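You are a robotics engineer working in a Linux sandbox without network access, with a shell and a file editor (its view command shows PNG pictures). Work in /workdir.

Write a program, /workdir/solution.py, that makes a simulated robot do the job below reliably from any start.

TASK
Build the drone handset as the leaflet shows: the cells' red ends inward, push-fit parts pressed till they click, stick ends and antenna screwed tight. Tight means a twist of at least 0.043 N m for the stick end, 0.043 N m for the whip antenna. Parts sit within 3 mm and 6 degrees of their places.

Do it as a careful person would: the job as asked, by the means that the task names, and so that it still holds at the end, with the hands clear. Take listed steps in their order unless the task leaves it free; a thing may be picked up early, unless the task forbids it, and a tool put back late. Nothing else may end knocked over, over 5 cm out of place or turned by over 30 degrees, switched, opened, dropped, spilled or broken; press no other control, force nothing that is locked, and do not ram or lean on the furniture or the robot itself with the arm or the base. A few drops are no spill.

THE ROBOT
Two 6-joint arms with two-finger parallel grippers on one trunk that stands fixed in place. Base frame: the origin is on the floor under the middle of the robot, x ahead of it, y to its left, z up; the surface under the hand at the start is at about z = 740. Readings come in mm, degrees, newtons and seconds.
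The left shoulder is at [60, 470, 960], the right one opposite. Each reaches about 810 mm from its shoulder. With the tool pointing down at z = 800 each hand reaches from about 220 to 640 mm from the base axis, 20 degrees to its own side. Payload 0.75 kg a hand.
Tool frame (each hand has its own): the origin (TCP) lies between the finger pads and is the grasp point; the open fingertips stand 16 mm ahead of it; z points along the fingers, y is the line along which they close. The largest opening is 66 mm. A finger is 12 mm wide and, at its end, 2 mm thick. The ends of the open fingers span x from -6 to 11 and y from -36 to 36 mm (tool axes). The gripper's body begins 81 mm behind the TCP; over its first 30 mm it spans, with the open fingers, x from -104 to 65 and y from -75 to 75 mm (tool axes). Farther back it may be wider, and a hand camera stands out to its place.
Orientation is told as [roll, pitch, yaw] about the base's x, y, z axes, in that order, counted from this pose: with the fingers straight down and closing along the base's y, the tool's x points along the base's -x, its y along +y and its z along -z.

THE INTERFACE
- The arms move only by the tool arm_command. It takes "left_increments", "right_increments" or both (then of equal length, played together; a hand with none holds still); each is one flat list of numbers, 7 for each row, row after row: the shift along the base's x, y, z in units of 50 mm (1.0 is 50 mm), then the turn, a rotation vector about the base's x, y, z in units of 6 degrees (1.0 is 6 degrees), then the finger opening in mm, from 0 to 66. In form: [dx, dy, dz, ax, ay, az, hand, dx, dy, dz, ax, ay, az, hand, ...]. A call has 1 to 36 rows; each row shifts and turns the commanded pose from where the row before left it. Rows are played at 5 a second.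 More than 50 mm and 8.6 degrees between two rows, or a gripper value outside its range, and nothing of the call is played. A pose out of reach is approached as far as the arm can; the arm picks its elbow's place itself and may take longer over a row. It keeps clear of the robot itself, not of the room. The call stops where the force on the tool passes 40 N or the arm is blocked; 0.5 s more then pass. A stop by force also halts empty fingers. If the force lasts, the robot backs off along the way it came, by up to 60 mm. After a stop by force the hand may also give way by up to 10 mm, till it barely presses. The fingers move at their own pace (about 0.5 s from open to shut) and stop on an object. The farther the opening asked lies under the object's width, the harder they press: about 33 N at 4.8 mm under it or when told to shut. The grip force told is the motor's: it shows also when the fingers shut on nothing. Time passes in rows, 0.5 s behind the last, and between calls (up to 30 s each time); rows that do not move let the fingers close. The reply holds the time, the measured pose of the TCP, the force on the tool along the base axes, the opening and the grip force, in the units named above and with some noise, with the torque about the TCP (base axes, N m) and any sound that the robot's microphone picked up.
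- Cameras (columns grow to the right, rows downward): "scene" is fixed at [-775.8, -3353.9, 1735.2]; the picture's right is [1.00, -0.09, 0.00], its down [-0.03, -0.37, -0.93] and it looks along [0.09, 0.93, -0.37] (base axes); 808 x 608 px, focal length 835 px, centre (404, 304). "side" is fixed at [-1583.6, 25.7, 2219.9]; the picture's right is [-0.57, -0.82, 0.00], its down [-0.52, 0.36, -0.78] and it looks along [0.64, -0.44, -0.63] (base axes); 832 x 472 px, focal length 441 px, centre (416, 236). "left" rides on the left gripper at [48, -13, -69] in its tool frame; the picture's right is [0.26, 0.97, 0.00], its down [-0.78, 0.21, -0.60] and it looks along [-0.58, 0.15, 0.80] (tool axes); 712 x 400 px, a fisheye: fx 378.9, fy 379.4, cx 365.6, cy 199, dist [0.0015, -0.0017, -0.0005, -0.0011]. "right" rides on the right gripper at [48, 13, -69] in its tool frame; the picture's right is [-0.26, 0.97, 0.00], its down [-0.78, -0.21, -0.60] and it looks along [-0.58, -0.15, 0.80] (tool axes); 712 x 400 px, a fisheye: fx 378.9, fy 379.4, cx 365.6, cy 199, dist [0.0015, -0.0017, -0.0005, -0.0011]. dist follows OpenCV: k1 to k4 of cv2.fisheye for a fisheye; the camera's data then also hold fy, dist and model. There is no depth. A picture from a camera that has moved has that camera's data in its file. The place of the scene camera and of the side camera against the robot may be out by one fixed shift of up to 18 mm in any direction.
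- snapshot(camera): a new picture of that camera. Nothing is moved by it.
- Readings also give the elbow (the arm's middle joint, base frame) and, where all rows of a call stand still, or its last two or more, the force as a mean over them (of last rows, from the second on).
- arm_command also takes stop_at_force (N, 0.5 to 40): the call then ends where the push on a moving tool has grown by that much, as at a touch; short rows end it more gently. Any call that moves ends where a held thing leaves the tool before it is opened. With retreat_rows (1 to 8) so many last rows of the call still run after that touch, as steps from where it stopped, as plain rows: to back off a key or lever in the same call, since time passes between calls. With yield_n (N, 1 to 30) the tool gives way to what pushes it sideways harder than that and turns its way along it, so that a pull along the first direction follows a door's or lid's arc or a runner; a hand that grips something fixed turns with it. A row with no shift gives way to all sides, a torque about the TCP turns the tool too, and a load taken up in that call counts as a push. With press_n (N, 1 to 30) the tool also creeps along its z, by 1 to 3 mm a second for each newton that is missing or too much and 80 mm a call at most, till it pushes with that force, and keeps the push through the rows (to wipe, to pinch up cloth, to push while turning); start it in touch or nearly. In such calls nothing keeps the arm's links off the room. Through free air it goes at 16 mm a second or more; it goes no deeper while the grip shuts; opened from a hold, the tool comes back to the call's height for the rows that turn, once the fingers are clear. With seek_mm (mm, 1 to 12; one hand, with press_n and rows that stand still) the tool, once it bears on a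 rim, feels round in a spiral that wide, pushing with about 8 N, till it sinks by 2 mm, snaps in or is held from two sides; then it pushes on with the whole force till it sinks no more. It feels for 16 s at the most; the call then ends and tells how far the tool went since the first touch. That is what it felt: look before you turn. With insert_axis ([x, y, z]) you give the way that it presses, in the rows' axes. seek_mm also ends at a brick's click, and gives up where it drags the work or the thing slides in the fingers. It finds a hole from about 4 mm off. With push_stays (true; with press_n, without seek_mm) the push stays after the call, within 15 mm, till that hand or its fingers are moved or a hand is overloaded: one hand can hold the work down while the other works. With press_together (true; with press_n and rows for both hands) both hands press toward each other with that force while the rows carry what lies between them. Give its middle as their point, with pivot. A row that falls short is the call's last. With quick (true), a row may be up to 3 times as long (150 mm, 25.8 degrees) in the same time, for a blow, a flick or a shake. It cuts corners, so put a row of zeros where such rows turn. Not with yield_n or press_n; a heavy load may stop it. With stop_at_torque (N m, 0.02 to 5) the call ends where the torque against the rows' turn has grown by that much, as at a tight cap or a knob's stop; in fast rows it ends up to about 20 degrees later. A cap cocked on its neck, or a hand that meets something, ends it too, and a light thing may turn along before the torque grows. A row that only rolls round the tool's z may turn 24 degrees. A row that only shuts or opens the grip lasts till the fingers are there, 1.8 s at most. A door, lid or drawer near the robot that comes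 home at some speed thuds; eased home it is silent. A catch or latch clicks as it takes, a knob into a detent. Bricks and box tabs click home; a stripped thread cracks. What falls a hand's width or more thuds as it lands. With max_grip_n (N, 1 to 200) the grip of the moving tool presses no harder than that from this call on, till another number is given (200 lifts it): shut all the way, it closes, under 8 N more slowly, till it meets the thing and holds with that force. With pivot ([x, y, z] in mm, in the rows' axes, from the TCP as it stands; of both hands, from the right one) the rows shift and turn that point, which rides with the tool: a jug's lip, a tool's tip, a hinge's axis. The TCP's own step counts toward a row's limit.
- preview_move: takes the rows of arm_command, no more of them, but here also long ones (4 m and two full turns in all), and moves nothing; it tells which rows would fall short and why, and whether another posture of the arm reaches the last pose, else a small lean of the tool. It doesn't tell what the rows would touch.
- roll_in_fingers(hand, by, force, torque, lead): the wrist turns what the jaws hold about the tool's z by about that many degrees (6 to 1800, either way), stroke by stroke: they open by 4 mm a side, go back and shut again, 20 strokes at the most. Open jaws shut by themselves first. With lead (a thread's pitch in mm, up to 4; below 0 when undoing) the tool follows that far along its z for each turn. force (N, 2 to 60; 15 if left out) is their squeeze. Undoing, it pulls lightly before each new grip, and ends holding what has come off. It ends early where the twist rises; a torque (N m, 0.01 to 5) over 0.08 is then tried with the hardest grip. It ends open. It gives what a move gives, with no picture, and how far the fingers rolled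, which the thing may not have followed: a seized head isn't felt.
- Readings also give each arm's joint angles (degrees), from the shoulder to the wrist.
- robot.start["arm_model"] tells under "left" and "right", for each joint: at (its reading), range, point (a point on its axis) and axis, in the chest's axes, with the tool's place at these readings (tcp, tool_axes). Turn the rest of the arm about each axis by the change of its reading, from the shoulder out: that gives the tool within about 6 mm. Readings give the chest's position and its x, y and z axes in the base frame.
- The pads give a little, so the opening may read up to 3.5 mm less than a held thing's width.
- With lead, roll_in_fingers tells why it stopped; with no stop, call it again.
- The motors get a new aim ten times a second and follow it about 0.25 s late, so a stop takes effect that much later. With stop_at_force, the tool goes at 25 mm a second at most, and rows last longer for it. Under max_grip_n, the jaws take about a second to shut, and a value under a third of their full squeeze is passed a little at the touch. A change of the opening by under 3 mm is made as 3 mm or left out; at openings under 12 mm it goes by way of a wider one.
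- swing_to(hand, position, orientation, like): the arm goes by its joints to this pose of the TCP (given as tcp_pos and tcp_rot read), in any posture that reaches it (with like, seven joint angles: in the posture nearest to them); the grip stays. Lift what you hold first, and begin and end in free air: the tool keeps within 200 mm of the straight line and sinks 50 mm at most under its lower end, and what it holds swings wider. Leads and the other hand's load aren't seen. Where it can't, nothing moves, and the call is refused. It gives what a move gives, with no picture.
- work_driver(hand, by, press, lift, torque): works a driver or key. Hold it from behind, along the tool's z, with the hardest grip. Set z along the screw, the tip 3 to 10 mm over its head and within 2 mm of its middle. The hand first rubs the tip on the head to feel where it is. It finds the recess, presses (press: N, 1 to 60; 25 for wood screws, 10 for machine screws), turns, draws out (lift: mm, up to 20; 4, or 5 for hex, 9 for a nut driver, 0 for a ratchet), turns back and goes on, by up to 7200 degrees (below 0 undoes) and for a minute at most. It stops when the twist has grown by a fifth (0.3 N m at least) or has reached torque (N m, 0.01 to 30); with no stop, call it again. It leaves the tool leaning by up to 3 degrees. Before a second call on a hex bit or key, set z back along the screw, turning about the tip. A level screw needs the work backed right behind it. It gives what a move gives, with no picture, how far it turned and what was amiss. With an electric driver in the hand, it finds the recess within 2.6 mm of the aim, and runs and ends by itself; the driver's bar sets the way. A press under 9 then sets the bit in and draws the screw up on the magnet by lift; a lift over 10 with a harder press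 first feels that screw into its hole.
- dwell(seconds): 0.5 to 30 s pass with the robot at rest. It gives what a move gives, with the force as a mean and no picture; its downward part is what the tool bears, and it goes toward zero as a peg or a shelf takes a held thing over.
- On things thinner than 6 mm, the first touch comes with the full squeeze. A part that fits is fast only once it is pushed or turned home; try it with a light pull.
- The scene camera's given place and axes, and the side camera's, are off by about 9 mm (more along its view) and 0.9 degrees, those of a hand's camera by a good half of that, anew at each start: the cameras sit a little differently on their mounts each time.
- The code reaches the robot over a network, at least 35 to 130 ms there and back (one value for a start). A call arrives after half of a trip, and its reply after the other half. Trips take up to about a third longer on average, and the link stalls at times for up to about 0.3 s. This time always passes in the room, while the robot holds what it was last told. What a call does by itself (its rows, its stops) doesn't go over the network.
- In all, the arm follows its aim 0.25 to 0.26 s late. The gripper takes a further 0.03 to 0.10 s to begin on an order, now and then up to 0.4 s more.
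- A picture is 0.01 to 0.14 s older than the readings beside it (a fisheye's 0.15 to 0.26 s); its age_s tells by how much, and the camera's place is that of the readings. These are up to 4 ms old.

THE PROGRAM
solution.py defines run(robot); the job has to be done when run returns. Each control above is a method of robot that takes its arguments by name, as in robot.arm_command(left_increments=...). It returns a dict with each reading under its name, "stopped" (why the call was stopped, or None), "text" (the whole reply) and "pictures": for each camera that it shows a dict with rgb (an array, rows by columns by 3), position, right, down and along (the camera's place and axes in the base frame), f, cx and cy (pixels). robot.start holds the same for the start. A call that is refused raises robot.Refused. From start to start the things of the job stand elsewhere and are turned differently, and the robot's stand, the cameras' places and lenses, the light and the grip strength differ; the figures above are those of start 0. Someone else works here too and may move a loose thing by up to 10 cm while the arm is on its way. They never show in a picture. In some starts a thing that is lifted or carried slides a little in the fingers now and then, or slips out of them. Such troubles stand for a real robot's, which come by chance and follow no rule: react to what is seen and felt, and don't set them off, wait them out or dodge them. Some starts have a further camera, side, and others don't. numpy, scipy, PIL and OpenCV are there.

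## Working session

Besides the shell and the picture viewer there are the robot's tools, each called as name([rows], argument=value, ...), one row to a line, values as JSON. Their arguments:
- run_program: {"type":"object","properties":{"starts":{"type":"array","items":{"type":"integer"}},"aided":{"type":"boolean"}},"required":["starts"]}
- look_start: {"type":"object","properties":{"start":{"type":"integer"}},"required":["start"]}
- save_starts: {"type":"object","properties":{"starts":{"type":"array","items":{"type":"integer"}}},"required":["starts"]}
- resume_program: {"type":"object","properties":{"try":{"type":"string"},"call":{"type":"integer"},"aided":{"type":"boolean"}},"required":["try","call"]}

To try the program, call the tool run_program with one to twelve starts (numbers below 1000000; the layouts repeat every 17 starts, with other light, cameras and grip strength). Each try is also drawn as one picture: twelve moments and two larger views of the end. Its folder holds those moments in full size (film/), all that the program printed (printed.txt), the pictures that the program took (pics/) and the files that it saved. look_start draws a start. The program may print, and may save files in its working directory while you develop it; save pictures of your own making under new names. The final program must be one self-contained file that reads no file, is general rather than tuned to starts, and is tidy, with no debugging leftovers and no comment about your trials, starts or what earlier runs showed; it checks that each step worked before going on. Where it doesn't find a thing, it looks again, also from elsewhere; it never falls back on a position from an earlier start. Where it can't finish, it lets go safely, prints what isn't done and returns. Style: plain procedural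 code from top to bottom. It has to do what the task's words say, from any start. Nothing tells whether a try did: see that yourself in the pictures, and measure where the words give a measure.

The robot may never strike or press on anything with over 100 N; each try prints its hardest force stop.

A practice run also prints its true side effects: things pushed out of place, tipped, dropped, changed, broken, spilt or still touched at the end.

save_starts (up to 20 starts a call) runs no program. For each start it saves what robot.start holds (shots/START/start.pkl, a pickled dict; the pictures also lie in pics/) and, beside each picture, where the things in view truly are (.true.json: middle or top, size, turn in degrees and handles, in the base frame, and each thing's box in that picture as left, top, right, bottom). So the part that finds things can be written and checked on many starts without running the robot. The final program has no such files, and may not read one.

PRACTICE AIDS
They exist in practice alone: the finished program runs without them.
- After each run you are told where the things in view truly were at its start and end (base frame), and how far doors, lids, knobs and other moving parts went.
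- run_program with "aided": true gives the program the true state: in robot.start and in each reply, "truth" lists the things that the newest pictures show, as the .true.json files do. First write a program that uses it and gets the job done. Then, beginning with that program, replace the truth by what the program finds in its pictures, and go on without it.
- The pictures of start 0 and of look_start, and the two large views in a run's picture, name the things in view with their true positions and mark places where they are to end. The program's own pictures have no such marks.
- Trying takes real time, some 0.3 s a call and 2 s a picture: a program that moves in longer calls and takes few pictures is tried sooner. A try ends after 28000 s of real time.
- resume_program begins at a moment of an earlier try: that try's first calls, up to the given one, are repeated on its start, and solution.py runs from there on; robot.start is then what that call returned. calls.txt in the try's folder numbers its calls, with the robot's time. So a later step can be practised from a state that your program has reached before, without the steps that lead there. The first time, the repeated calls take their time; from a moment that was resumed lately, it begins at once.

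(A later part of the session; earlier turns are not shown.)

```bash
cd /workdir && cat src/50_calibration.py src/60_survey.py src/65_detect.py src/70_map.py
```

```text
# ---------------------------------------------------------------- calibration

NOMINAL_TABLE = 740.0


def begin(robot):
    """Sets up the records of the two arms and the world from the first readings."""
    picture = robot.start["pictures"]["left"]
    world.robot, world.table, world.clutter, world.parts, world.reserved = robot, NOMINAL_TABLE, None, [], []
    world.rounds, world.clicks, world.failures, world.goal = 0, 0, [], None
    world.lens = Record(focal=np.array([picture["f"], picture["fy"]]), centre=np.array([picture["cx"], picture["cy"]]),
                        bend=np.r_[np.asarray(picture["dist"])[::-1], 1])
    for hand in HANDS:
        arms[hand] = Record(offsets=np.zeros(6), shift=np.zeros(3), table_colour=None, opening=OPEN, holding=None)
    note(robot.start)
    for hand, arm in arms.items():
        picture = robot.start["pictures"][hand]
        axes = np.array([picture[key] for key in ("right", "down", "along")]).T
        arm.mount = twist(untwist(inv(tool_pose(hand)) @ frame(picture["position"], axes)))
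        anchor(hand)


def find_mount(hand):
    """Finds where the camera sits on the gripper, from the outlines of the fingers at two openings."""
    arm = arms[hand]
    nominal, nothing, sightings = inv(arm.mount), np.zeros((HEIGHT, WIDTH), bool), []
    prior = spread(0.5, 6)
    for gap in (OPEN, 24):
        move(hand, gap=gap, pause=4)
        view = take_view(hand)
        model = make_model(finger_solids(view.gap), 1.5, 0)
        starts = [inv(arm.mount)] if sightings else [shifted(nominal, depth * Z) for depth in range(-12, 13, 3)]
        found = search(view, model, starts, 2 if sightings else 12, prior, 3, 5, (10, 6, 4, 2.5), np.eye(3)[:2],
                       hidden=nothing)
        if found.score < 0.5:
            raise Trouble("the fingers were not recognised in the picture")
        sightings.append((found.in_camera, found.information))
        arm.mount = inv(fuse(nominal, prior, sightings, spread(0.05, 0.05)))
    arm.finger_mount = arm.mount
    arm.opening = OPEN


def adjust(sightings):
    """Finds the joint offsets, camera mounts, table height and shell pose that explain the sightings best.

    The tool's position is taken to read nearly true in a middle posture; each arm is shifted as a whole to that end.
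    """
    shell, middle = world.shell, np.array([0, 18, 102, 0, 60, 0.0])
    of_arm = [1.2, 0.4, 0.4, 3, 2, 3, 0.15, 0.15, 0.15, 0.25, 0.25, 0.4, 1.2, 1.2, 1.2]
    scale = np.r_[of_arm, of_arm, 20, 50, 50, 1.5]

    def misses(values):
        for (hand, arm), own in zip(arms.items(), (values * scale)[:30].reshape(2, 15)):
            arm.offsets, arm.mount = own[:6], twist(own[6:12]) @ arm.finger_mount
            arm.shift = own[12:] + (forward(hand, middle) - forward(hand, middle + arm.offsets))[:3, 3]
        yaw, x, y, z = (values * scale)[30:]
        world.table = NOMINAL_TABLE + z
        world.shell = frame((shell[0, 3] + x, shell[1, 3] + y, world.table), turn(yaw * Z) @ shell[:3, :3])
        seen = np.array([untwist(inv(camera_pose(view) @ found.in_camera) @ world.shell) @ weight
                         for view, found, weight in sightings])
        return seen, 1 / np.sqrt(1 + (seen ** 2).sum(1, keepdims=True) / 16)

    values, each = np.zeros(len(scale)), np.eye(len(scale))
    for step in range(6):
        seen, trust = misses(values)
        trust = trust if step > 1 else 1
        slopes = np.array([((misses(values + 0.01 * one)[0] - seen) * trust).ravel() / 0.01 for one in each]).T
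        values -= np.linalg.solve(slopes.T @ slopes + each, slopes.T @ (seen * trust).ravel() + values)
    misses(values)


def sight_shell(view, span, turns):
    """Looks for the bare back shell near where it is expected; gives a sighting for `adjust`, or None."""
    model, camera = MODELS["back shell"], camera_pose(view)
    poses = [inv(camera) @ world.shell @ frame(rotation=degrees * Z) for degrees in turns]
    found = search(view, model, poses, span, spread(4, 15), 3 if span > 10 else 2, 4 if span > 10 else 1, (12, 7, 4))
    found = fit(view, model, found.in_camera, spread(10, 30), (3, 2.5))
    if found.score < 0.42 or found.length < 150:
        return None
    return view, found, np.linalg.cholesky(inv(inv(found.information) + inv(spread(0.12, 0.4))))


def calibrate(hand, sightings):
    """Looks at the back shell in many postures, and adjusts the calibration after each."""
    count = 0
    for nearest, swing, elevation, roll in ((300, 0, 50, 0), (260, -35, 45, 15), (240, 40, 45, -15), (250, 0, 30, 0),
                                            (200, 0, 72, 0), (200, -80, 55, -15), (200, 80, 55, 15), (200, 130, 65, 0),
                                            (200, -130, 65, 0), (280, 20, 35, 25), (300, -20, 65, -25),
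                                            (280, -15, 35, -25)):
        target = world.shell[:3, 3] + 10 * Z
        poses = [looking(hand, target, distance, heading(target - shoulder(hand)) + swing, elevation, roll)
                 for distance in range(nearest, 420, 20)]
        poses = [pose for pose in poses if reachable(hand, pose, 3) and pose[2, 3] > world.table + 105]
        if not poses:
            continue
        move(hand, poses[0]) if count else travel(hand, poses[0])
        sighting = sight_shell(take_view(hand), 40 if count < 3 else 10, (-4, 0, 4) if count < 3 else (0,))
        if sighting:
            count += 1
            sightings.append(sighting)
            adjust(sightings)
    if count < 2:
        raise Trouble("the back shell was not seen well enough to calibrate the %s arm" % hand)


# ---------------------------------------------------------------- survey

def on_plane(view, pixels, height):
    """Where the rays of these pixels meet the level plane that high above the table."""
    camera = camera_pose(view)
    directions = rays(np.asarray(pixels, float)) @ camera[:3, :3].T
    drop = np.minimum(directions[..., 2:], -0.05)
    return camera[:3, 3] + directions * (world.table + height - camera[2, 3]) / drop


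def survey_poses(hand, shift=0):
    """Tool poses from which the camera sees this arm's half of the table."""
    columns = (560, 420, 280, 150, 30) if hand == "left" else (-340, -220, -100, 0)
    poses = []
    for x, distance, elevation, ys in ((320, 270, 74, columns), (470, 270, 70, columns[::-1]), (630, 310, 54, columns)):
        for y in ys:
            target = np.array([x + shift, y + shift, world.table])
            choices = [looking(hand, target, distance, 0.6 * heading(target - shoulder(hand)) + shift, elevation - less)
                       for less in range(0, 20, 4)]
            poses += [pose for pose in choices if reachable(hand, pose, 2)][:1]
    return poses


def look_round(hand, shift=0):
    """Pictures of this arm's half of the table."""
    views = []
    for pose in survey_poses(hand, shift):
        move(hand, pose, gap=OPEN) if views else travel(hand, pose, OPEN)
        views.append(take_view(hand))
    return views


def look_about(place):
    """Pictures of the table round a place, from three sides."""
    hand, target, views = "left" if place[1] > -40 else "right", np.r_[place[:2], world.table], []
    for swing, elevation in ((40, 60), (0, 70), (-40, 60)):
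        poses = [looking(hand, target, distance, heading(target - shoulder(hand)) + swing, elevation - less)
                 for less in range(0, 30, 6) for distance in (250, 300)]
        for pose in [pose for pose in poses if reachable(hand, pose, 2)][:1]:
            travel(hand, pose, OPEN)
            views.append(take_view(hand))
    return views


def find_shell(views):
    """Finds the back shell as a large grey patch that its model fits; gives a sighting of it, or None."""
    patches = []
    for view in views:
        red, green, blue = cv2.split(cv2.GaussianBlur(view.image, (0, 0), 2))
        grey = view.free & (blue > 0.9 * red) & (blue < 1.5 * red) & (green < 1.3 * red) & (green > 0.1) & (green < 0.55)
        grey = cv2.morphologyEx(grey.astype(np.uint8), cv2.MORPH_CLOSE, np.ones((15, 15)))
        for contour in cv2.findContours(grey, cv2.RETR_EXTERNAL, cv2.CHAIN_APPROX_SIMPLE)[0]:
            centre, sides, slant = cv2.minAreaRect(on_plane(view, contour[:, 0], 15)[:, :2].astype(np.float32))
            patches.append((norm(np.sort(sides) - [140, 184]), centre, slant, view))
    for _, centre, slant, view in sorted(patches, key=lambda patch: patch[0])[:6]:
        world.shell = frame((*centre, world.table), slant * Z)
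        sighting = sight_shell(view, 20, [quarter + fine for quarter in range(0, 360, 90) for fine in (-4, 0, 4)])
        if sighting:
            seen = camera_pose(view) @ sighting[1].in_camera
            world.shell = frame((*seen[:2, 3], world.table), heading(seen[:, 0]) * Z)
            return sighting
    return None




# ---------------------------------------------------------------- finding the parts

HUES = ("red", "green", "blue", "yellow", "dark", "wood", "table", "white", "grey", "other")


def hues(image):
    """The index in HUES of each pixel."""
    red, green, blue = np.moveaxis(np.maximum(image, 0) + 0.03, -1, 0)
    warm, cool, light = np.log(red / green), np.log(blue / green), np.maximum(np.maximum(red, green), blue)
    rules = [(warm > 0.65) & (cool > -0.8) & (cool < 0.4) & (light > 0.2),
             (warm < -0.35) & (cool < -0.1) & (light > 0.17),
             (warm < -0.3) & (light > 0.23),
             (cool < -1.15) & (light > 0.28),
             light < 0.25,
             (cool < -0.32) & (warm > 0.17),
             (cool < -0.125) & (np.abs(warm - 0.09) < 0.1),
             (light > 0.66) & (np.abs(cool) < 0.2),
             (np.abs(warm) < 0.2) & (np.abs(cool) < 0.25)]
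    return np.select(rules, range(len(rules)), len(rules)).astype(np.uint8)


def patches(view, kind, covered):
    """Places on the table where a view shows a patch like this kind's, each with how unlike it is."""
    spec, camera = KINDS[kind], camera_pose(view)
    mask = ((view.hues == HUES.index(spec.hue)) & view.free & ~covered).astype(np.uint8)
    mask = cv2.morphologyEx(cv2.morphologyEx(mask, cv2.MORPH_OPEN, np.ones((3, 3))), cv2.MORPH_CLOSE, np.ones((7, 7)))
    count, labels, stats, centres = cv2.connectedComponentsWithStats(mask)
    cut = set(labels[cv2.erode(np.pad(view.free[1:-1, 1:-1], 1).astype(np.uint8), np.ones((5, 5))) == 0])
    found = []
    for k in range(1, count):
        place = on_plane(view, centres[k], {"antenna": 50, "display": 21}.get(kind, spec.middle[2] * 0.8))
        distance = norm(place - camera[:3, 3])
        unlike = abs(np.log(stats[k, cv2.CC_STAT_AREA] * (distance / world.lens.focal[0]) ** 2 / spec.area))
        if unlike < 1.2 and distance < 480 and 215 < place[0] < 830 and -500 < place[1] < 700:
            found.append((unlike + distance / 400 + (k in cut), place, view))
    return found


def hue_match(view, kind, in_camera):
    """How well the part's own colour fills its outline in a view, and ends there."""
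    solids, hue = SOLIDS[kind], HUES.index(KINDS[kind].hue)
    inside, near, wide = (silhouette(solids, in_camera, grow) for grow in (0, 3, 7))
    rows, columns = np.nonzero(inside & view.free)
    if len(rows) < 30:
        return 0
    rows, columns = rows[::len(rows) // 400 + 1], columns[::len(rows) // 400 + 1]
    _, which, _ = cast(solids, inv(in_camera)[:3, 3], rays(np.c_[columns, rows]) @ in_camera[:3, :3])
    own = np.r_[hues(np.array([GREY if s.colour == STEEL else s.colour for s in solids])) == hue, False][which]
    filled = (view.hues[rows, columns] == hue)[own].sum() / (own.sum() + 1)
    ring = (view.hues == hue)[wide & ~near & view.free]
    return min(1, filled / 0.7) * (1 - ring.sum() / (len(ring) + 1))


def share_in_view(view, kind, pose):
    """The share of a part that lies in the free part of a view."""
    pixels = project(apply(inv(camera_pose(view)) @ pose, MODELS[kind].points[::5])).round().astype(int)
    inside = ((pixels >= 0) & (pixels < [WIDTH, HEIGHT])).all(1)
    return view.free[tuple(pixels[inside].T[::-1])].sum() / len(pixels)


def yaws(kind, up):
    """The turns on the table that make a part look different."""
    symmetry = KINDS[kind].symmetry if abs(up[2]) > 0.9 else 2 if kind == "stick end" else 1
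    return np.arange(0, 360 / symmetry, 8 if kind == "front shell" else 12) if symmetry else [0]


def settle_pose(part):
    """Takes a part to lie flat on the table unless it is clearly seen not to."""
    if part.kind == "cell" or (KINDS[part.kind].symmetry == 0 and abs(part.pose[2, 2]) < 0.7):
        axis, top, middle = (X, Z, 9 * Z) if part.kind == "cell" else (Z, X, 0 * Z)
        up = part.pose[2, :3]
        roll = np.degrees(np.arctan2(np.cross(top, up) @ axis, top @ up))
        part.pose = part.pose @ frame(middle, roll * axis) @ frame(-middle)
    up = upper_side(part.pose)
    flat = laid_down(part.kind, part.pose, up)
    rise = apply(part.pose, KINDS[part.kind].middle)[2] - apply(flat, KINDS[part.kind].middle)[2]
    part.flat = angle(part.pose[:3, :3] @ up, Z) < 6 and rise < 5
    if part.flat:
        part.pose = flat


def confirm(kind, start, views):
    """Fits a part to several views together; gives it with a merit between 0 and 1."""
    pose, prior = start, spread(5, (4, 4, 3), start)
    for span in (7, 1):
        fits = [search(view, MODELS[kind], [inv(camera_pose(view)) @ pose], span, prior, 1.5, 2, (4, 2.5)) for view in views]
        sightings = [(camera_pose(view) @ found.in_camera, found.information) for view, found in zip(views, fits)]
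        pose = fuse(start, spread(10, 8), sightings, spread(0.7, 1.2))
    merits = [found.score * hue_match(view, kind, found.in_camera) for view, found in zip(views, fits)]
    return Record(kind=kind, pose=pose, seat=None, places=[], merit=np.mean(sorted(merits)[-3:]) * (1 if len(views) > 1 else 0.9))


def examine(kind, place, view, views, up):
    """Fits a kind of part at a place in one view, and checks it in others; gives the part with its merit."""
    model, camera = MODELS[kind], camera_pose(view)
    part = Record(kind=kind, pose=laid_down(kind, frame(place - KINDS[kind].middle), up))
    if kind == "antenna" and up[2] > 0.9:
        part.pose = shifted(part.pose, 10 * Z)
    span = 40 if kind == "front shell" else 14
    found = search(view, model, [inv(camera) @ turned(part, yaw) for yaw in yaws(kind, up)], span,
                   spread((3, 3, 10), (8, 8, 1.5), part.pose), 3 if span > 20 else 2, 4)
    part.pose, part.merit = camera @ found.in_camera, 0
    if found.score * hue_match(view, kind, found.in_camera) < 0.22:
        return part
    shares = [share_in_view(other, kind, part.pose) for other in views]
    distances = [norm(camera_pose(other)[:3, 3] - middle_of(part)) for other in views]
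    best = sorted(range(len(views)), key=lambda k: distances[k] / (shares[k] ** 2 + 0.01))[:4]
    chosen = [views[k] for k in best if shares[k] > 0.5 and distances[k] < 520] or [view]
    part = confirm(kind, part.pose, chosen)
    if up is X and part.merit < 0.62:
        leaning = [shifted(part.pose @ frame(KINDS[kind].middle, lean * Y) @ frame(-KINDS[kind].middle), 2 * Z)
                   for lean in (-20, 20)]
        part = max([part] + [confirm(kind, pose, chosen) for pose in leaning], key=lambda part: part.merit)
    return part


def on_table():
    """The parts that no hand holds; those that are fitted lie where the back shell takes them."""
    for part in world.parts:
        if part.seat is not None:
            part.pose = world.shell @ part.seat
    return [part for part in world.parts if all(part is not arm.holding for arm in arms.values())]


def known_solids():
    """The solids of everything that is known to be on the table, each with its pose."""
    return [(SOLIDS["back shell"], world.shell)] + [(SOLIDS[part.kind], part.pose) for part in on_table()]


def missing(kind):
    return sum(seat.kind == kind for seat in SEATS) - sum(part.kind == kind for part in world.parts)


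def overlaps(part):
    """Whether the middle of a part lies in something that is already known."""
    for solids, pose in known_solids():
        point = apply(inv(pose), middle_of(part))
        if any((solid.normals @ point < solid.levels + 2).all() for solid in solids):
            return True
    return False


def find_parts(views):
    """Adds the parts that these views show and that are not known yet to world.parts, the surest first."""
    covered = [np.any([silhouette(solids, inv(camera_pose(view)) @ pose, 3) for solids, pose in known_solids()], axis=0)
               for view in views]
    tried, candidates = [], []

    def accept(least):
        for part in sorted(candidates, key=lambda part: -part.merit):
            if part.merit > least and missing(part.kind) and not overlaps(part):
                settle_pose(part)
                world.parts.append(part)
                for view, mask in zip(views, covered):
                    mask |= silhouette(SOLIDS[part.kind], inv(camera_pose(view)) @ part.pose, 3)

    for sweep, least in enumerate((0.5, 0.42, 0.34)):
        for kind in filter(missing, KINDS):
            seeds = sorted((seed for view, mask in zip(views, covered) for seed in patches(view, kind, mask)),
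                           key=lambda seed: seed[0])
            for up in KINDS[kind].ups[:sweep + 1]:
                budget, near = 3 + 2 * missing(kind), 50 if kind == "front shell" else 10
                for _, place, view in seeds:
                    if budget and missing(kind) and not any(k == kind and u is up and norm(p - place) < near
                                                            for k, u, p in tried):
                        budget -= 1
                        tried.append((kind, up, place))
                        candidates.append(examine(kind, place, view, views, up))
                        accept(0.64)
        accept(least)


# ---------------------------------------------------------------- what is in the way

MAP_ORIGIN, MAP_SIZE = np.array([150, -560]), (760, 1320)
RACK_HEIGHT, TALLEST = 11, 85


def map_clutter(views):
    """Heights of everything but the parts, per square millimetre: what no view shows to be free counts as filled."""
    cells = np.moveaxis(np.mgrid[:MAP_SIZE[0]:2, :MAP_SIZE[1]:2], 0, -1) + MAP_ORIGIN + 0.5
    heights = np.full(cells.shape[:2], TALLEST, np.float32) if world.clutter is None else world.clutter[::2, ::2].copy()
    for view in views:
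        to_camera = inv(camera_pose(view))
        bare = view.hues == HUES.index("table")
        bare |= np.any([silhouette(solids, to_camera @ pose, 4) for solids, pose in known_solids()], axis=0)
        low = bare | (view.hues == HUES.index("wood"))
        bare, low = (cv2.erode(cv2.medianBlur((mask & view.free).astype(np.uint8), 5), np.ones((5, 5))) for mask in (bare, low))
        near = norm(cells - camera_pose(view)[:2, 3], axis=-1) < 380
        for level in (0, 5, RACK_HEIGHT, 18, 26, 36, 48, 62):
            open_ = near & (heights > level)
            pixels = project(apply(to_camera, np.c_[cells[open_], np.full(open_.sum(), world.table + level)]))
            pixels = np.clip(pixels.round().astype(int) + 1, 0, [WIDTH + 1, HEIGHT + 1])
            free = np.pad(bare if level < RACK_HEIGHT else low, 1)[pixels[:, 1], pixels[:, 0]]
            heights[open_] = np.where(free, level, heights[open_])
    heights[cells[..., 0] < np.where(cells[..., 1] > -370, 278, 262)] = 0
    heights = cv2.medianBlur(heights, 3)
    racks = cv2.morphologyEx((heights == RACK_HEIGHT).astype(np.uint8), cv2.MORPH_OPEN, np.ones((3, 3)))
    for contour in cv2.findContours(racks, cv2.RETR_EXTERNAL, cv2.CHAIN_APPROX_SIMPLE)[0]:
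        corners = cv2.boxPoints(cv2.minAreaRect(contour))
        if cv2.contourArea(contour) > max(500, 0.65 * cv2.contourArea(corners)):
            rack = cv2.fillConvexPoly(np.zeros_like(heights), corners.round().astype(np.int32), RACK_HEIGHT)
            heights = np.maximum(heights, rack)
    world.clutter = np.kron(heights, np.ones((2, 2), np.float32))


def stamp(heights, solids, pose):
    """Raises a height map to the tops of these solids."""
    for solid in solids:
        points = apply(pose, solid.starts)
        cells = np.clip(points[:, :2] - MAP_ORIGIN, 0, np.array(MAP_SIZE) - 1)
        low, high = cells.min(0).astype(int), cells.max(0).astype(int) + 2
        window = heights[low[0]:high[0], low[1]:high[1]]
        hull = cv2.convexHull(((cells - low)[:, ::-1] * 16).astype(np.int32))
        top = cv2.fillConvexPoly(np.zeros_like(window), hull, points[:, 2].max() - world.table, cv2.LINE_4, 4)
        np.maximum(window, top, out=window)


def height_map(*without):
    """Heights above the table of everything that stands on it, except for these parts."""
    heights = world.clutter.copy()
    stamp(heights, SOLIDS["back shell"], world.shell)
    for part in on_table():
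        if not any(part is other for other in without):
            stamp(heights, SOLIDS[part.kind], part.pose)
    return heights


def widened(heights, radius):
    return cv2.dilate(heights, cv2.getStructuringElement(cv2.MORPH_ELLIPSE, (2 * radius + 1, 2 * radius + 1)))


def headroom(heights, poses, points):
    """For each of a stack of poses: how high the lowest of these points stays above a height map."""
    spots = placed(poses, points)
    cells = np.clip((spots[..., :2] - MAP_ORIGIN).round().astype(int), 0, np.array(MAP_SIZE) - 1)
    return (spots[..., 2] - world.table - heights[cells[..., 0], cells[..., 1]]).min(1)


def some_points(kind):
    return MODELS[kind].points[::len(MODELS[kind].points) // 150 + 1]


def finger_points(gap):
    """Points on the two fingers, in the tool frame."""
    back, along, out, side = np.meshgrid([0, 2, 4, 7, 10, 14, 19, 25, 32, 40, 50, 62], np.linspace(0, 1, 5), [0, 1], [-1, 1])
    return np.stack([-1.5 - 0.355 * back + along * (11 + 0.55 * back),
                     side * (gap / 2 + 0.1 * back + out * (1.6 + 0.36 * back)), 15 - back], -1).reshape(-1, 3)


BODY_POINTS = np.array([(x, y, z) for x, z in ((-36, -84), (-24, -63), (-8, -63), (8, -63), (24, -63), (34, -84))
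                        for y in range(-76, 77, 12)]
                       + [(x, y, z) for x, z in ((46, -76), (56, -72), (66, -81), (-50, -100), (-64, -100), (-78, -97),
                                                 (-91, -95), (-104, -95)) for y in range(-30, 31, 12)], float)
```

```bash
cd /workdir && cat src/75_plan.py src/80_handle.py
```

```text
# ---------------------------------------------------------------- planning grips and places

MARGINS = ((7, 4, 0), (4.5, 2, 12), (3, 1, 30), (2, 0, 70))
TIP_CLEARANCE = 2.0


def room(heights):
    """A height map widened for each of MARGINS: (play beside each finger, widening, cost)."""
    return [widened(heights, grow) for _, grow, _ in MARGINS] + [widened(heights, 8)]


def play_for(maps, poses, width):
    """For each tool pose: the most play with which the open hand stands free, and its cost (infinite for none)."""
    play, cost = np.zeros(len(poses)), np.full(len(poses), np.inf)
    open_ = headroom(maps[-1], poses, BODY_POINTS) > 4
    for heights, (margin, _, price) in zip(maps, MARGINS):
        index = np.nonzero(open_ & (cost == np.inf))[0]
        index = index[headroom(heights, poses[index], finger_points(min(width + 2 * margin, OPEN))) > 0.3]
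        play[index], cost[index] = margin, price
    return play, cost


def reach_cost(hand, poses):
    """Infinite for tool poses out of reach; growing toward the limits, and high where a step has failed before."""
    degrees, millimetres = leeway(hand, poses)
    cost = 1.5 * np.maximum(0, 14 - degrees) + 4 * np.maximum(0, 28 - millimetres)
    for change in (inv(pose) @ poses for failed, pose in world.failures if failed == hand):
        cost += 50 * ((norm(change[:, :3, 3], axis=1) < 25) & (np.trace(change, axis1=1, axis2=2) > 3.85))
    return np.where((degrees > 1.5) & (millimetres > 0), cost, np.inf)


def standoff(pose, distance=42):
    """Where the hand waits and looks before it goes to this pose."""
    return pose @ frame(-distance * Z)


def upright(part):
    return part.pose[2, 2] > 0.97 and (part.flat or part.kind == "antenna")


def fitting_grips(kind):
    """The grips from straight above, in the part's frame, with their holds."""
    spec = KINDS[kind]
    aside = 0 if kind in ("stick end", "antenna") else 2.5
    tool = frame(aside * X, TOOL_DOWN)
    return [(frame((*hold.point[:2], spec.tip + 15), (heading(hold.axis) + side) * Z) @ tool, hold)
            for hold in spec.holds if not hold.cost for side in (90, -90)]


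def seat_cost(goals, grip, width, maps):
    """How good a grip is for putting a part at each of these poses in the shell: play for the fingers and cost."""
    poses = world.shell @ goals @ grip
    play, cost = play_for(maps, poses, width - 4.5)
    return np.maximum(play - 2.25, 0.5), cost + reach_cost("left", poses) + reach_cost("left", frame(45 * Z) @ poses)


def plan_fitting(part, seat):
    """The best grip of the left hand that takes a part as it stands right to its seat, or None."""
    if not upright(part):
        return None
    maps, plans = room(height_map(part)), []
    goals = np.array([seat.pose @ frame(rotation=yaw * Z) for yaw in np.arange(0, 360, 360 / (KINDS[part.kind].symmetry or 24))])
    for grip, hold in fitting_grips(part.kind):
        poses = np.array([part.pose @ grip, standoff(part.pose @ grip)])
        play, cost = play_for(maps, poses[:1], hold.width)
        cost = cost[0] + reach_cost("left", poses).sum() + 0.05 * abs(joints_for("left", poses[0])[5])
        if cost < np.inf:
            release, costs = seat_cost(goals, grip, hold.width, maps)
            costs = costs + 0.15 * np.abs(joints_for("left", world.shell @ goals @ grip)[:, 5])
            k = costs.argmin()
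            plans.append(Record(hand="left", grip=grip, hold=hold, width=hold.width, play=play[0], cost=cost + costs[k],
                                goal=goals[k], release=release[k]))
    return min((plan for plan in plans if plan.cost < np.inf), key=lambda plan: plan.cost, default=None)


def above_table(poses, width):
    """Tool poses raised, in the plane between the fingers, as far as the fingertips need; and how far that was."""
    low = (finger_points(min(width + 10, OPEN)) @ poses[:, 2, :3].T + poses[:, 2, 3]).min(0)
    climb = poses[:, 2, :3] * [1, 0, 1]
    shift = climb * (np.maximum(0, world.table + TIP_CLEARANCE - low) / (climb ** 2).sum(1))[:, None]
    raised = poses.copy()
    raised[:, :3, 3] += np.einsum("nij,nj->ni", poses[:, :3, :3], shift)
    return raised, shift


def carrying_grips(part, maps):
    """All grips by which either hand can take a part as it lies, the best first."""
    plans = []
    tilts = (-56, -49, -40, -30, -15, 0, 15, 30, 42)
    round_ = not KINDS[part.kind].symmetry and abs(part.pose[2, 2]) > 0.7
    for hold in KINDS[part.kind].holds:
        axis = part.pose[:3, :3] @ hold.axis
        if abs(axis[2]) > (0.6 if KINDS[part.kind].symmetry or hold.cost or round_ else 0.1):
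            continue
        for skew in (0,) if round_ or hold.width > 40 else (0, -15, 15, -30, 30, -42, 42):
            width = (hold.width + 14 * abs(np.sin(np.radians(skew)))) / np.cos(np.radians(skew))
            ways = np.array(list(itertools.product((90, -90), (0,) if round_ else (0, -12, 12, -24, 24), tilts)))
            poses = np.tile(np.eye(4), (len(ways), 1, 1))
            poses[:, :3, :3] = (turn((heading(axis) + skew + ways[:, :1]) * Z) @ TOOL_DOWN
                                @ turn(ways[:, 1:2] * X) @ turn(ways[:, 2:] * Y))
            poses[:, :3, 3] = apply(part.pose, hold.point) - poses[:, :3, :3] @ [3.5, 0, 10]
            poses, shift = above_table(poses, width)
            costs = hold.cost + 1.3 * abs(skew) + np.abs(ways[:, 1:]) @ [2, 0.15] + 8 * (ways[:, 2] > 0)
            costs = np.where((shift[:, 2] > -4) & (np.abs(shift[:, 0]) < 5.5), costs, np.inf)
            for hand in HANDS:
                total = costs + reach_cost(hand, poses) + reach_cost(hand, standoff(poses))
                index = np.nonzero(total < np.inf)[0]
                play, cost = play_for(maps, poses[index], width)
                cost += np.maximum(play_for(maps, standoff(poses[index], 20), width)[1] - 100, 0)
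                plans += [Record(hand=hand, grip=inv(part.pose) @ poses[k], hold=hold, width=width, play=own,
                                 cost=total[k] + extra)
                          for k, own, extra in zip(index, play, cost) if extra < np.inf]
    return sorted(plans, key=lambda plan: plan.cost)


def squared(grip, hold):
    """What a grip becomes when the closing fingers turn the part square between them."""
    axis = hold.axis * np.sign(hold.axis @ grip[:3, 1])
    rotation = unit(np.cross(grip[:3, 1], axis)) * angle(grip[:3, 1], axis)
    grip = frame(hold.point, rotation) @ frame(-hold.point) @ grip
    return shifted(grip, axis * (axis @ (hold.point - grip[:3, 3])))


def raising_grip(kind, up):
    """The slanting grip, in the part's frame, that stands it up again when this side of it points up."""
    return frame(KINDS[kind].middle, np.array([Z, np.cross(-up, Z), -up]).T) @ frame(rotation=-49 * Y) @ frame((-6, 0, -12))


def work_left(kind, poses):
    """A measure of the handling that a part would still need at each of these poses before it can be fitted."""
    middles = poses[:, :3, :3] @ KINDS[kind].middle + poses[:, :3, 3]
    distance = norm((middles - shoulder("left"))[:, :2], axis=1)
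    if poses[0, 2, 2] < -0.9:
        return 450 + 0.3 * distance
    if poses[0, 2, 2] > 0.9:
        ready = np.min([reach_cost("left", standoff(poses @ grip)) for grip, _ in fitting_grips(kind)[:2]], axis=0)
        return np.minimum(ready + 0.15 * np.maximum(0, distance - 480), 150 + 0.3 * distance)
    grips = poses @ raising_grip(kind, poses[0, 2, :3])
    return np.minimum(150 + reach_cost("left", grips) + reach_cost("left", standoff(grips)), 300 + 0.3 * distance)


def plan_place(part, hand, grip, width, maps, spots):
    """The best place for a part that is held by this grip: its pose there and the cost, or None."""
    up = upper_side(part.pose)
    ups = [up] + ([Z] if up[2] == 0 else [X, -X, Y, -Y] if up[2] < 0 else [])
    spots = spots[norm(spots[:, :2] - shoulder(hand)[:2], axis=1) < 740]
    choices = []
    for up in ups:
        resting = laid_down(part.kind, part.pose, up)
        resting = frame(-apply(resting, KINDS[part.kind].middle) * [1, 1, 0]) @ resting
        poses = np.array([frame(rotation=yaw * Z) @ resting for yaw in range(0, 360, 15)])
        if headroom(np.zeros(MAP_SIZE), poses[:1] @ grip, BODY_POINTS)[0] < 4:
            continue
        poses = np.repeat(poses[None], len(spots), 0)
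        poses[:, :, :2, 3] += spots[:, None, :2]
        poses = poses.reshape(-1, 4, 4)
        costs = reach_cost(hand, poses @ grip) + np.repeat(spots[:, 2], 24)
        poses, costs = poses[costs < np.inf], costs[costs < np.inf]
        if not len(poses):
            continue
        costs += work_left(part.kind, poses) + reach_cost(hand, standoff(poses @ grip, 35))
        costs += 0.04 * norm(poses[:, :2, 3] - part.pose[:2, 3], axis=1) + 0.04 * np.abs(joints_for(hand, poses @ grip)[:, 3:]).sum(1)
        order = np.argsort(costs)[:min(3000, np.isfinite(costs).sum())]
        for first in range(0, len(order), 150):
            index = order[first:first + 150]
            free = headroom(maps[-1], poses[index], some_points(part.kind)) > -0.5
            for coming in [grip] + ([raising_grip(part.kind, up)] if up[2] == 0 else []):
                free &= headroom(maps[-1], standoff(poses[index] @ coming, 30), BODY_POINTS) > 4
                free &= headroom(maps[-1], poses[index] @ coming, BODY_POINTS) > 4
                free &= headroom(maps[0], frame(2 * Z) @ poses[index] @ coming, finger_points(min(width + 12, OPEN))) > 0
            if free.any():
                choices.append((poses[index[free][0]], costs[index[free][0]]))
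                break
    return min(choices, key=lambda choice: choice[1], default=None)


def free_spots(part, heights):
    """Places on the table with room for a part, each as x, y and the cost of its neighbours being near."""
    distance = cv2.distanceTransform((heights < 3).astype(np.uint8), cv2.DIST_L2, 5)
    extent = np.abs(MODELS[part.kind].points - KINDS[part.kind].middle)[:, :2].max(0)
    step = 25 if part.kind == "front shell" else 16
    spots = np.array(list(itertools.product(range(300, 690, step), range(-200, 620, step))))
    around = distance[tuple((spots - MAP_ORIGIN).T)]
    cost = 2.5 * np.maximum(0, (0 if part.kind == "front shell" else extent.max()) + 30 - around)
    for earlier in part.places:
        cost += 200 * (norm(spots - earlier[:2], axis=1) < 50)
    return np.c_[spots, cost][around > (extent.min() * 0.6 if part.kind == "front shell" else extent.min() + 14)]


def table_map(part):
    """The height map for putting a part down, with the ground that is to stay clear filled in."""
    heights = height_map(part)
    heights[:268 - MAP_ORIGIN[0]] = 5
    for pose in world.reserved:
        stamp(heights, [box(0, 0, 200, 156, 0, 5, GREY)], pose)
    return heights


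def plan_carrying(part):
    """The grip from which a part can be put down so that least is left to do, or None."""
    heights = table_map(part)
    maps, spots, best, seen = room(heights), free_spots(part, heights), None, set()
    for plan in carrying_grips(part, room(height_map(part))):
        kind_of_grip = (plan.hand, *np.round(7 * plan.grip[2, :3]), round(7 * (part.pose @ plan.grip)[2, 0]))
        if best and plan.cost > best.cost:
            break
        if kind_of_grip not in seen:
            seen.add(kind_of_grip)
            place = plan_place(part, plan.hand, squared(plan.grip, plan.hold), plan.hold.width, maps, spots)
            if place and (not best or plan.cost + place[1] < best.cost):
                best = Record(**{**vars(plan), "cost": plan.cost + place[1]}, place=place[0])
    return best


# ---------------------------------------------------------------- taking and putting down

def find_bore(part, view):
    """Turns a stick end's pose end for end if a close view shows its dark bore to be at the other end."""
    in_camera, ring = inv(camera_pose(view)) @ part.pose, np.c_[circle(np.arange(0, 360, 30)), np.zeros(12)]
    for height, outward in ((0, -1), (19.9, 1)):
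        if outward * unit(inv(in_camera)[:3, 3] - height * Z)[2] > 0.3:
            pixels = project(apply(in_camera, np.array([ring, 4.6 * ring]) + height * Z))
            inner, outer = sample(view.image, pixels)[..., 0].mean(1)
            if (inner < 0.78 * outer) == (outward > 0):
                part.pose = part.pose @ frame(19.9 * Z, 180 * X)


def look_closely(hand, part):
    """Takes the pose of a part anew from a picture made just before it is gripped."""
    view = take_view(hand)
    camera, spec = camera_pose(view), KINDS[part.kind]
    standing_round = not spec.symmetry and abs(part.pose[2, 2]) > 0.7
    guesses = [turned(part, yaw) for yaw in ((0,) if standing_round else (0, -9, 9))]
    if part.kind == "main board":
        guesses.append(turned(part, 180))
    if part.flat or upright(part):
        prior = spread((0.7, 0.7, 0.1 if standing_round else 10), (8, 8, 1), part.pose)
    else:
        prior = spread(8, (6, 6, 3), part.pose)
    fits = [search(view, MODELS[part.kind], [inv(camera) @ guess], 9, prior, 2.5, 2, (8, 4, 2.5)) for guess in guesses]
    found = max(fits, key=lambda found: found.score)
    merit = found.score * hue_match(view, part.kind, found.in_camera)
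    debug("close", part, view, found, merit, untwist(inv(part.pose) @ camera @ found.in_camera))
    if merit < 0.3 and found.score < 0.5:
        raise Trouble("the %s is not where it was" % part.kind)
    part.pose = camera @ found.in_camera
    if part.kind == "stick end":
        find_bore(part, view)
    if part.flat:
        part.pose = laid_down(part.kind, part.pose, upper_side(part.pose))


def fit_held(view, part, firm, **scene):
    """Takes the pose of a held part anew; `firm` is the prior for one that has not slid in the fingers."""
    mount, model = arms[view.hand].mount, MODELS[part.kind]
    held = inv(mount) @ part.in_hand
    found = fit(view, model, held, firm, (7, 4, 2.5), **scene)
    starts = [inv(mount) @ shifted(part.in_hand, shift) for shift in (-3 * Z, 0 * Z, 3 * Z, 7 * Z, 4 * X, -4 * X)]
    slid = [fit(view, model, start, spread((1, 5, 2), (2, 0.5, 2), part.in_hand), (7, 4, 2.5), **scene) for start in starts]
    found = max([found] + slid, key=lambda each: each.score + 0.17 * (each is found))
    if found.score > 0.3:
        part.in_hand = mount @ found.in_camera
    return found


def pick(part, planner):
    """Grips a part in the way that the planner chooses, after a close look, and lifts it; gives the plan."""
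    for _ in range(3):
        plan, before = planner(part), part.pose
        if not plan:
            raise Trouble("there is no way to grip the %s" % part.kind)
        hand = plan.hand
        travel(hand, standoff(part.pose @ plan.grip), OPEN)
        look_closely(hand, part)
        change = untwist(inv(before) @ part.pose)
        if norm(change[:3]) < 12 and norm(apply(before, KINDS[part.kind].middle) - middle_of(part)) < 7:
            break
    else:
        raise Trouble("the %s was not seen twice in the same place" % part.kind)
    arm = arms[hand]
    goal = above_table((part.pose @ plan.grip)[None], plan.width)[0][0]
    near = standoff(goal, 13)
    move(hand, near, gap=plan.width + 2 * plan.play, speed=15)
    settle(hand, near, (min(1.5, 0.3 * plan.play), 3))
    move(hand, goal, speed=7, pause=1)
    settle(hand, goal, (2.5, 1.2), tries=2)
    if norm((tool_pose(hand) - goal)[:3, 3]) > 5:
        raise Trouble("the fingers did not get round the %s" % part.kind)
    move(hand, gap=0, pause=3)
    debug("gripped", None, untwist(inv(goal) @ tool_pose(hand)), arm.gap, plan.width)
    if not plan.hold.width - 4 < arm.gap < plan.width + 4:
        move(hand, gap=plan.width + 2 * plan.play, pause=3)
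        raise Trouble("the fingers did not close on the %s" % part.kind)
    part.in_hand = inv(squared(inv(part.pose) @ tool_pose(hand), plan.hold))
    arm.holding = part
    if not move(hand, lifted(hand, tool_pose(hand), 30), speed=12):
        raise Trouble("the %s could not be lifted" % part.kind)
    view, before = take_view(hand), part.in_hand
    found = fit_held(view, part, spread((0.7, 0.7, 2), (1.5, 0.5, 0.6), part.in_hand))
    debug("hand", part, view, found, untwist(part.in_hand @ inv(before)))
    return plan


def press(hand, forces, rows, clicks=np.inf):
    """Pushes down with each of these forces till the tool sinks no more or the count of clicks is passed; then rests."""
    for force in forces:
        for _ in range(4):
            height = tool_pose(hand)[2, 3]
            send(hand, [[0] * 6 + [arms[hand].opening]] * rows, press_n=force, insert_axis=[0.0, 0.0, -1.0])
            debug("pressed", None, force, world.clicks - clicks, height - tool_pose(hand)[2, 3])
            if world.clicks > clicks or height - tool_pose(hand)[2, 3] < 2.5:
                break
        if world.clicks > clicks:
            break
    anchor(hand)


def let_go(hand, play):
    """Opens the fingers a little and draws them off the part."""
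    arm = arms[hand]
    part, arm.holding = arm.holding, None
    part.pose = tool_pose(hand) @ part.in_hand
    if arm.opening < arm.gap - 2:
        move(hand, gap=arm.gap + 2 * play + 2.2, pause=2)
    away = standoff(tool_pose(hand), 32)
    move(hand, away if reachable(hand, away) else lifted(hand, tool_pose(hand), 32), speed=12, pause=0)


def put_down(hand):
    """Sets the held part on the table where least is left to do with it."""
    arm = arms[hand]
    part = arm.holding
    part.pose = tool_pose(hand) @ part.in_hand
    heights = table_map(part)
    place = plan_place(part, hand, inv(part.in_hand), arm.gap, room(heights), free_spots(part, heights))
    if not place:
        raise Trouble("there is no room for the %s" % part.kind)
    goal = place[0] @ inv(part.in_hand)
    travel(hand, shifted(goal, 14 * Z))
    move(hand, shifted(goal, 2 * Z), speed=8, pause=0)
    press(hand, [3], 4)
    debug("placed", None, untwist(inv(place[0]) @ tool_pose(hand) @ part.in_hand))
    let_go(hand, 5.5)
    part.pose = laid_down(part.kind, part.pose, upper_side(place[0]))
    part.flat = True
    part.places.append(middle_of(part))


def carry(part):
    """Brings a part a step nearer to being ready for fitting."""
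    put_down(pick(part, plan_carrying).hand)
```

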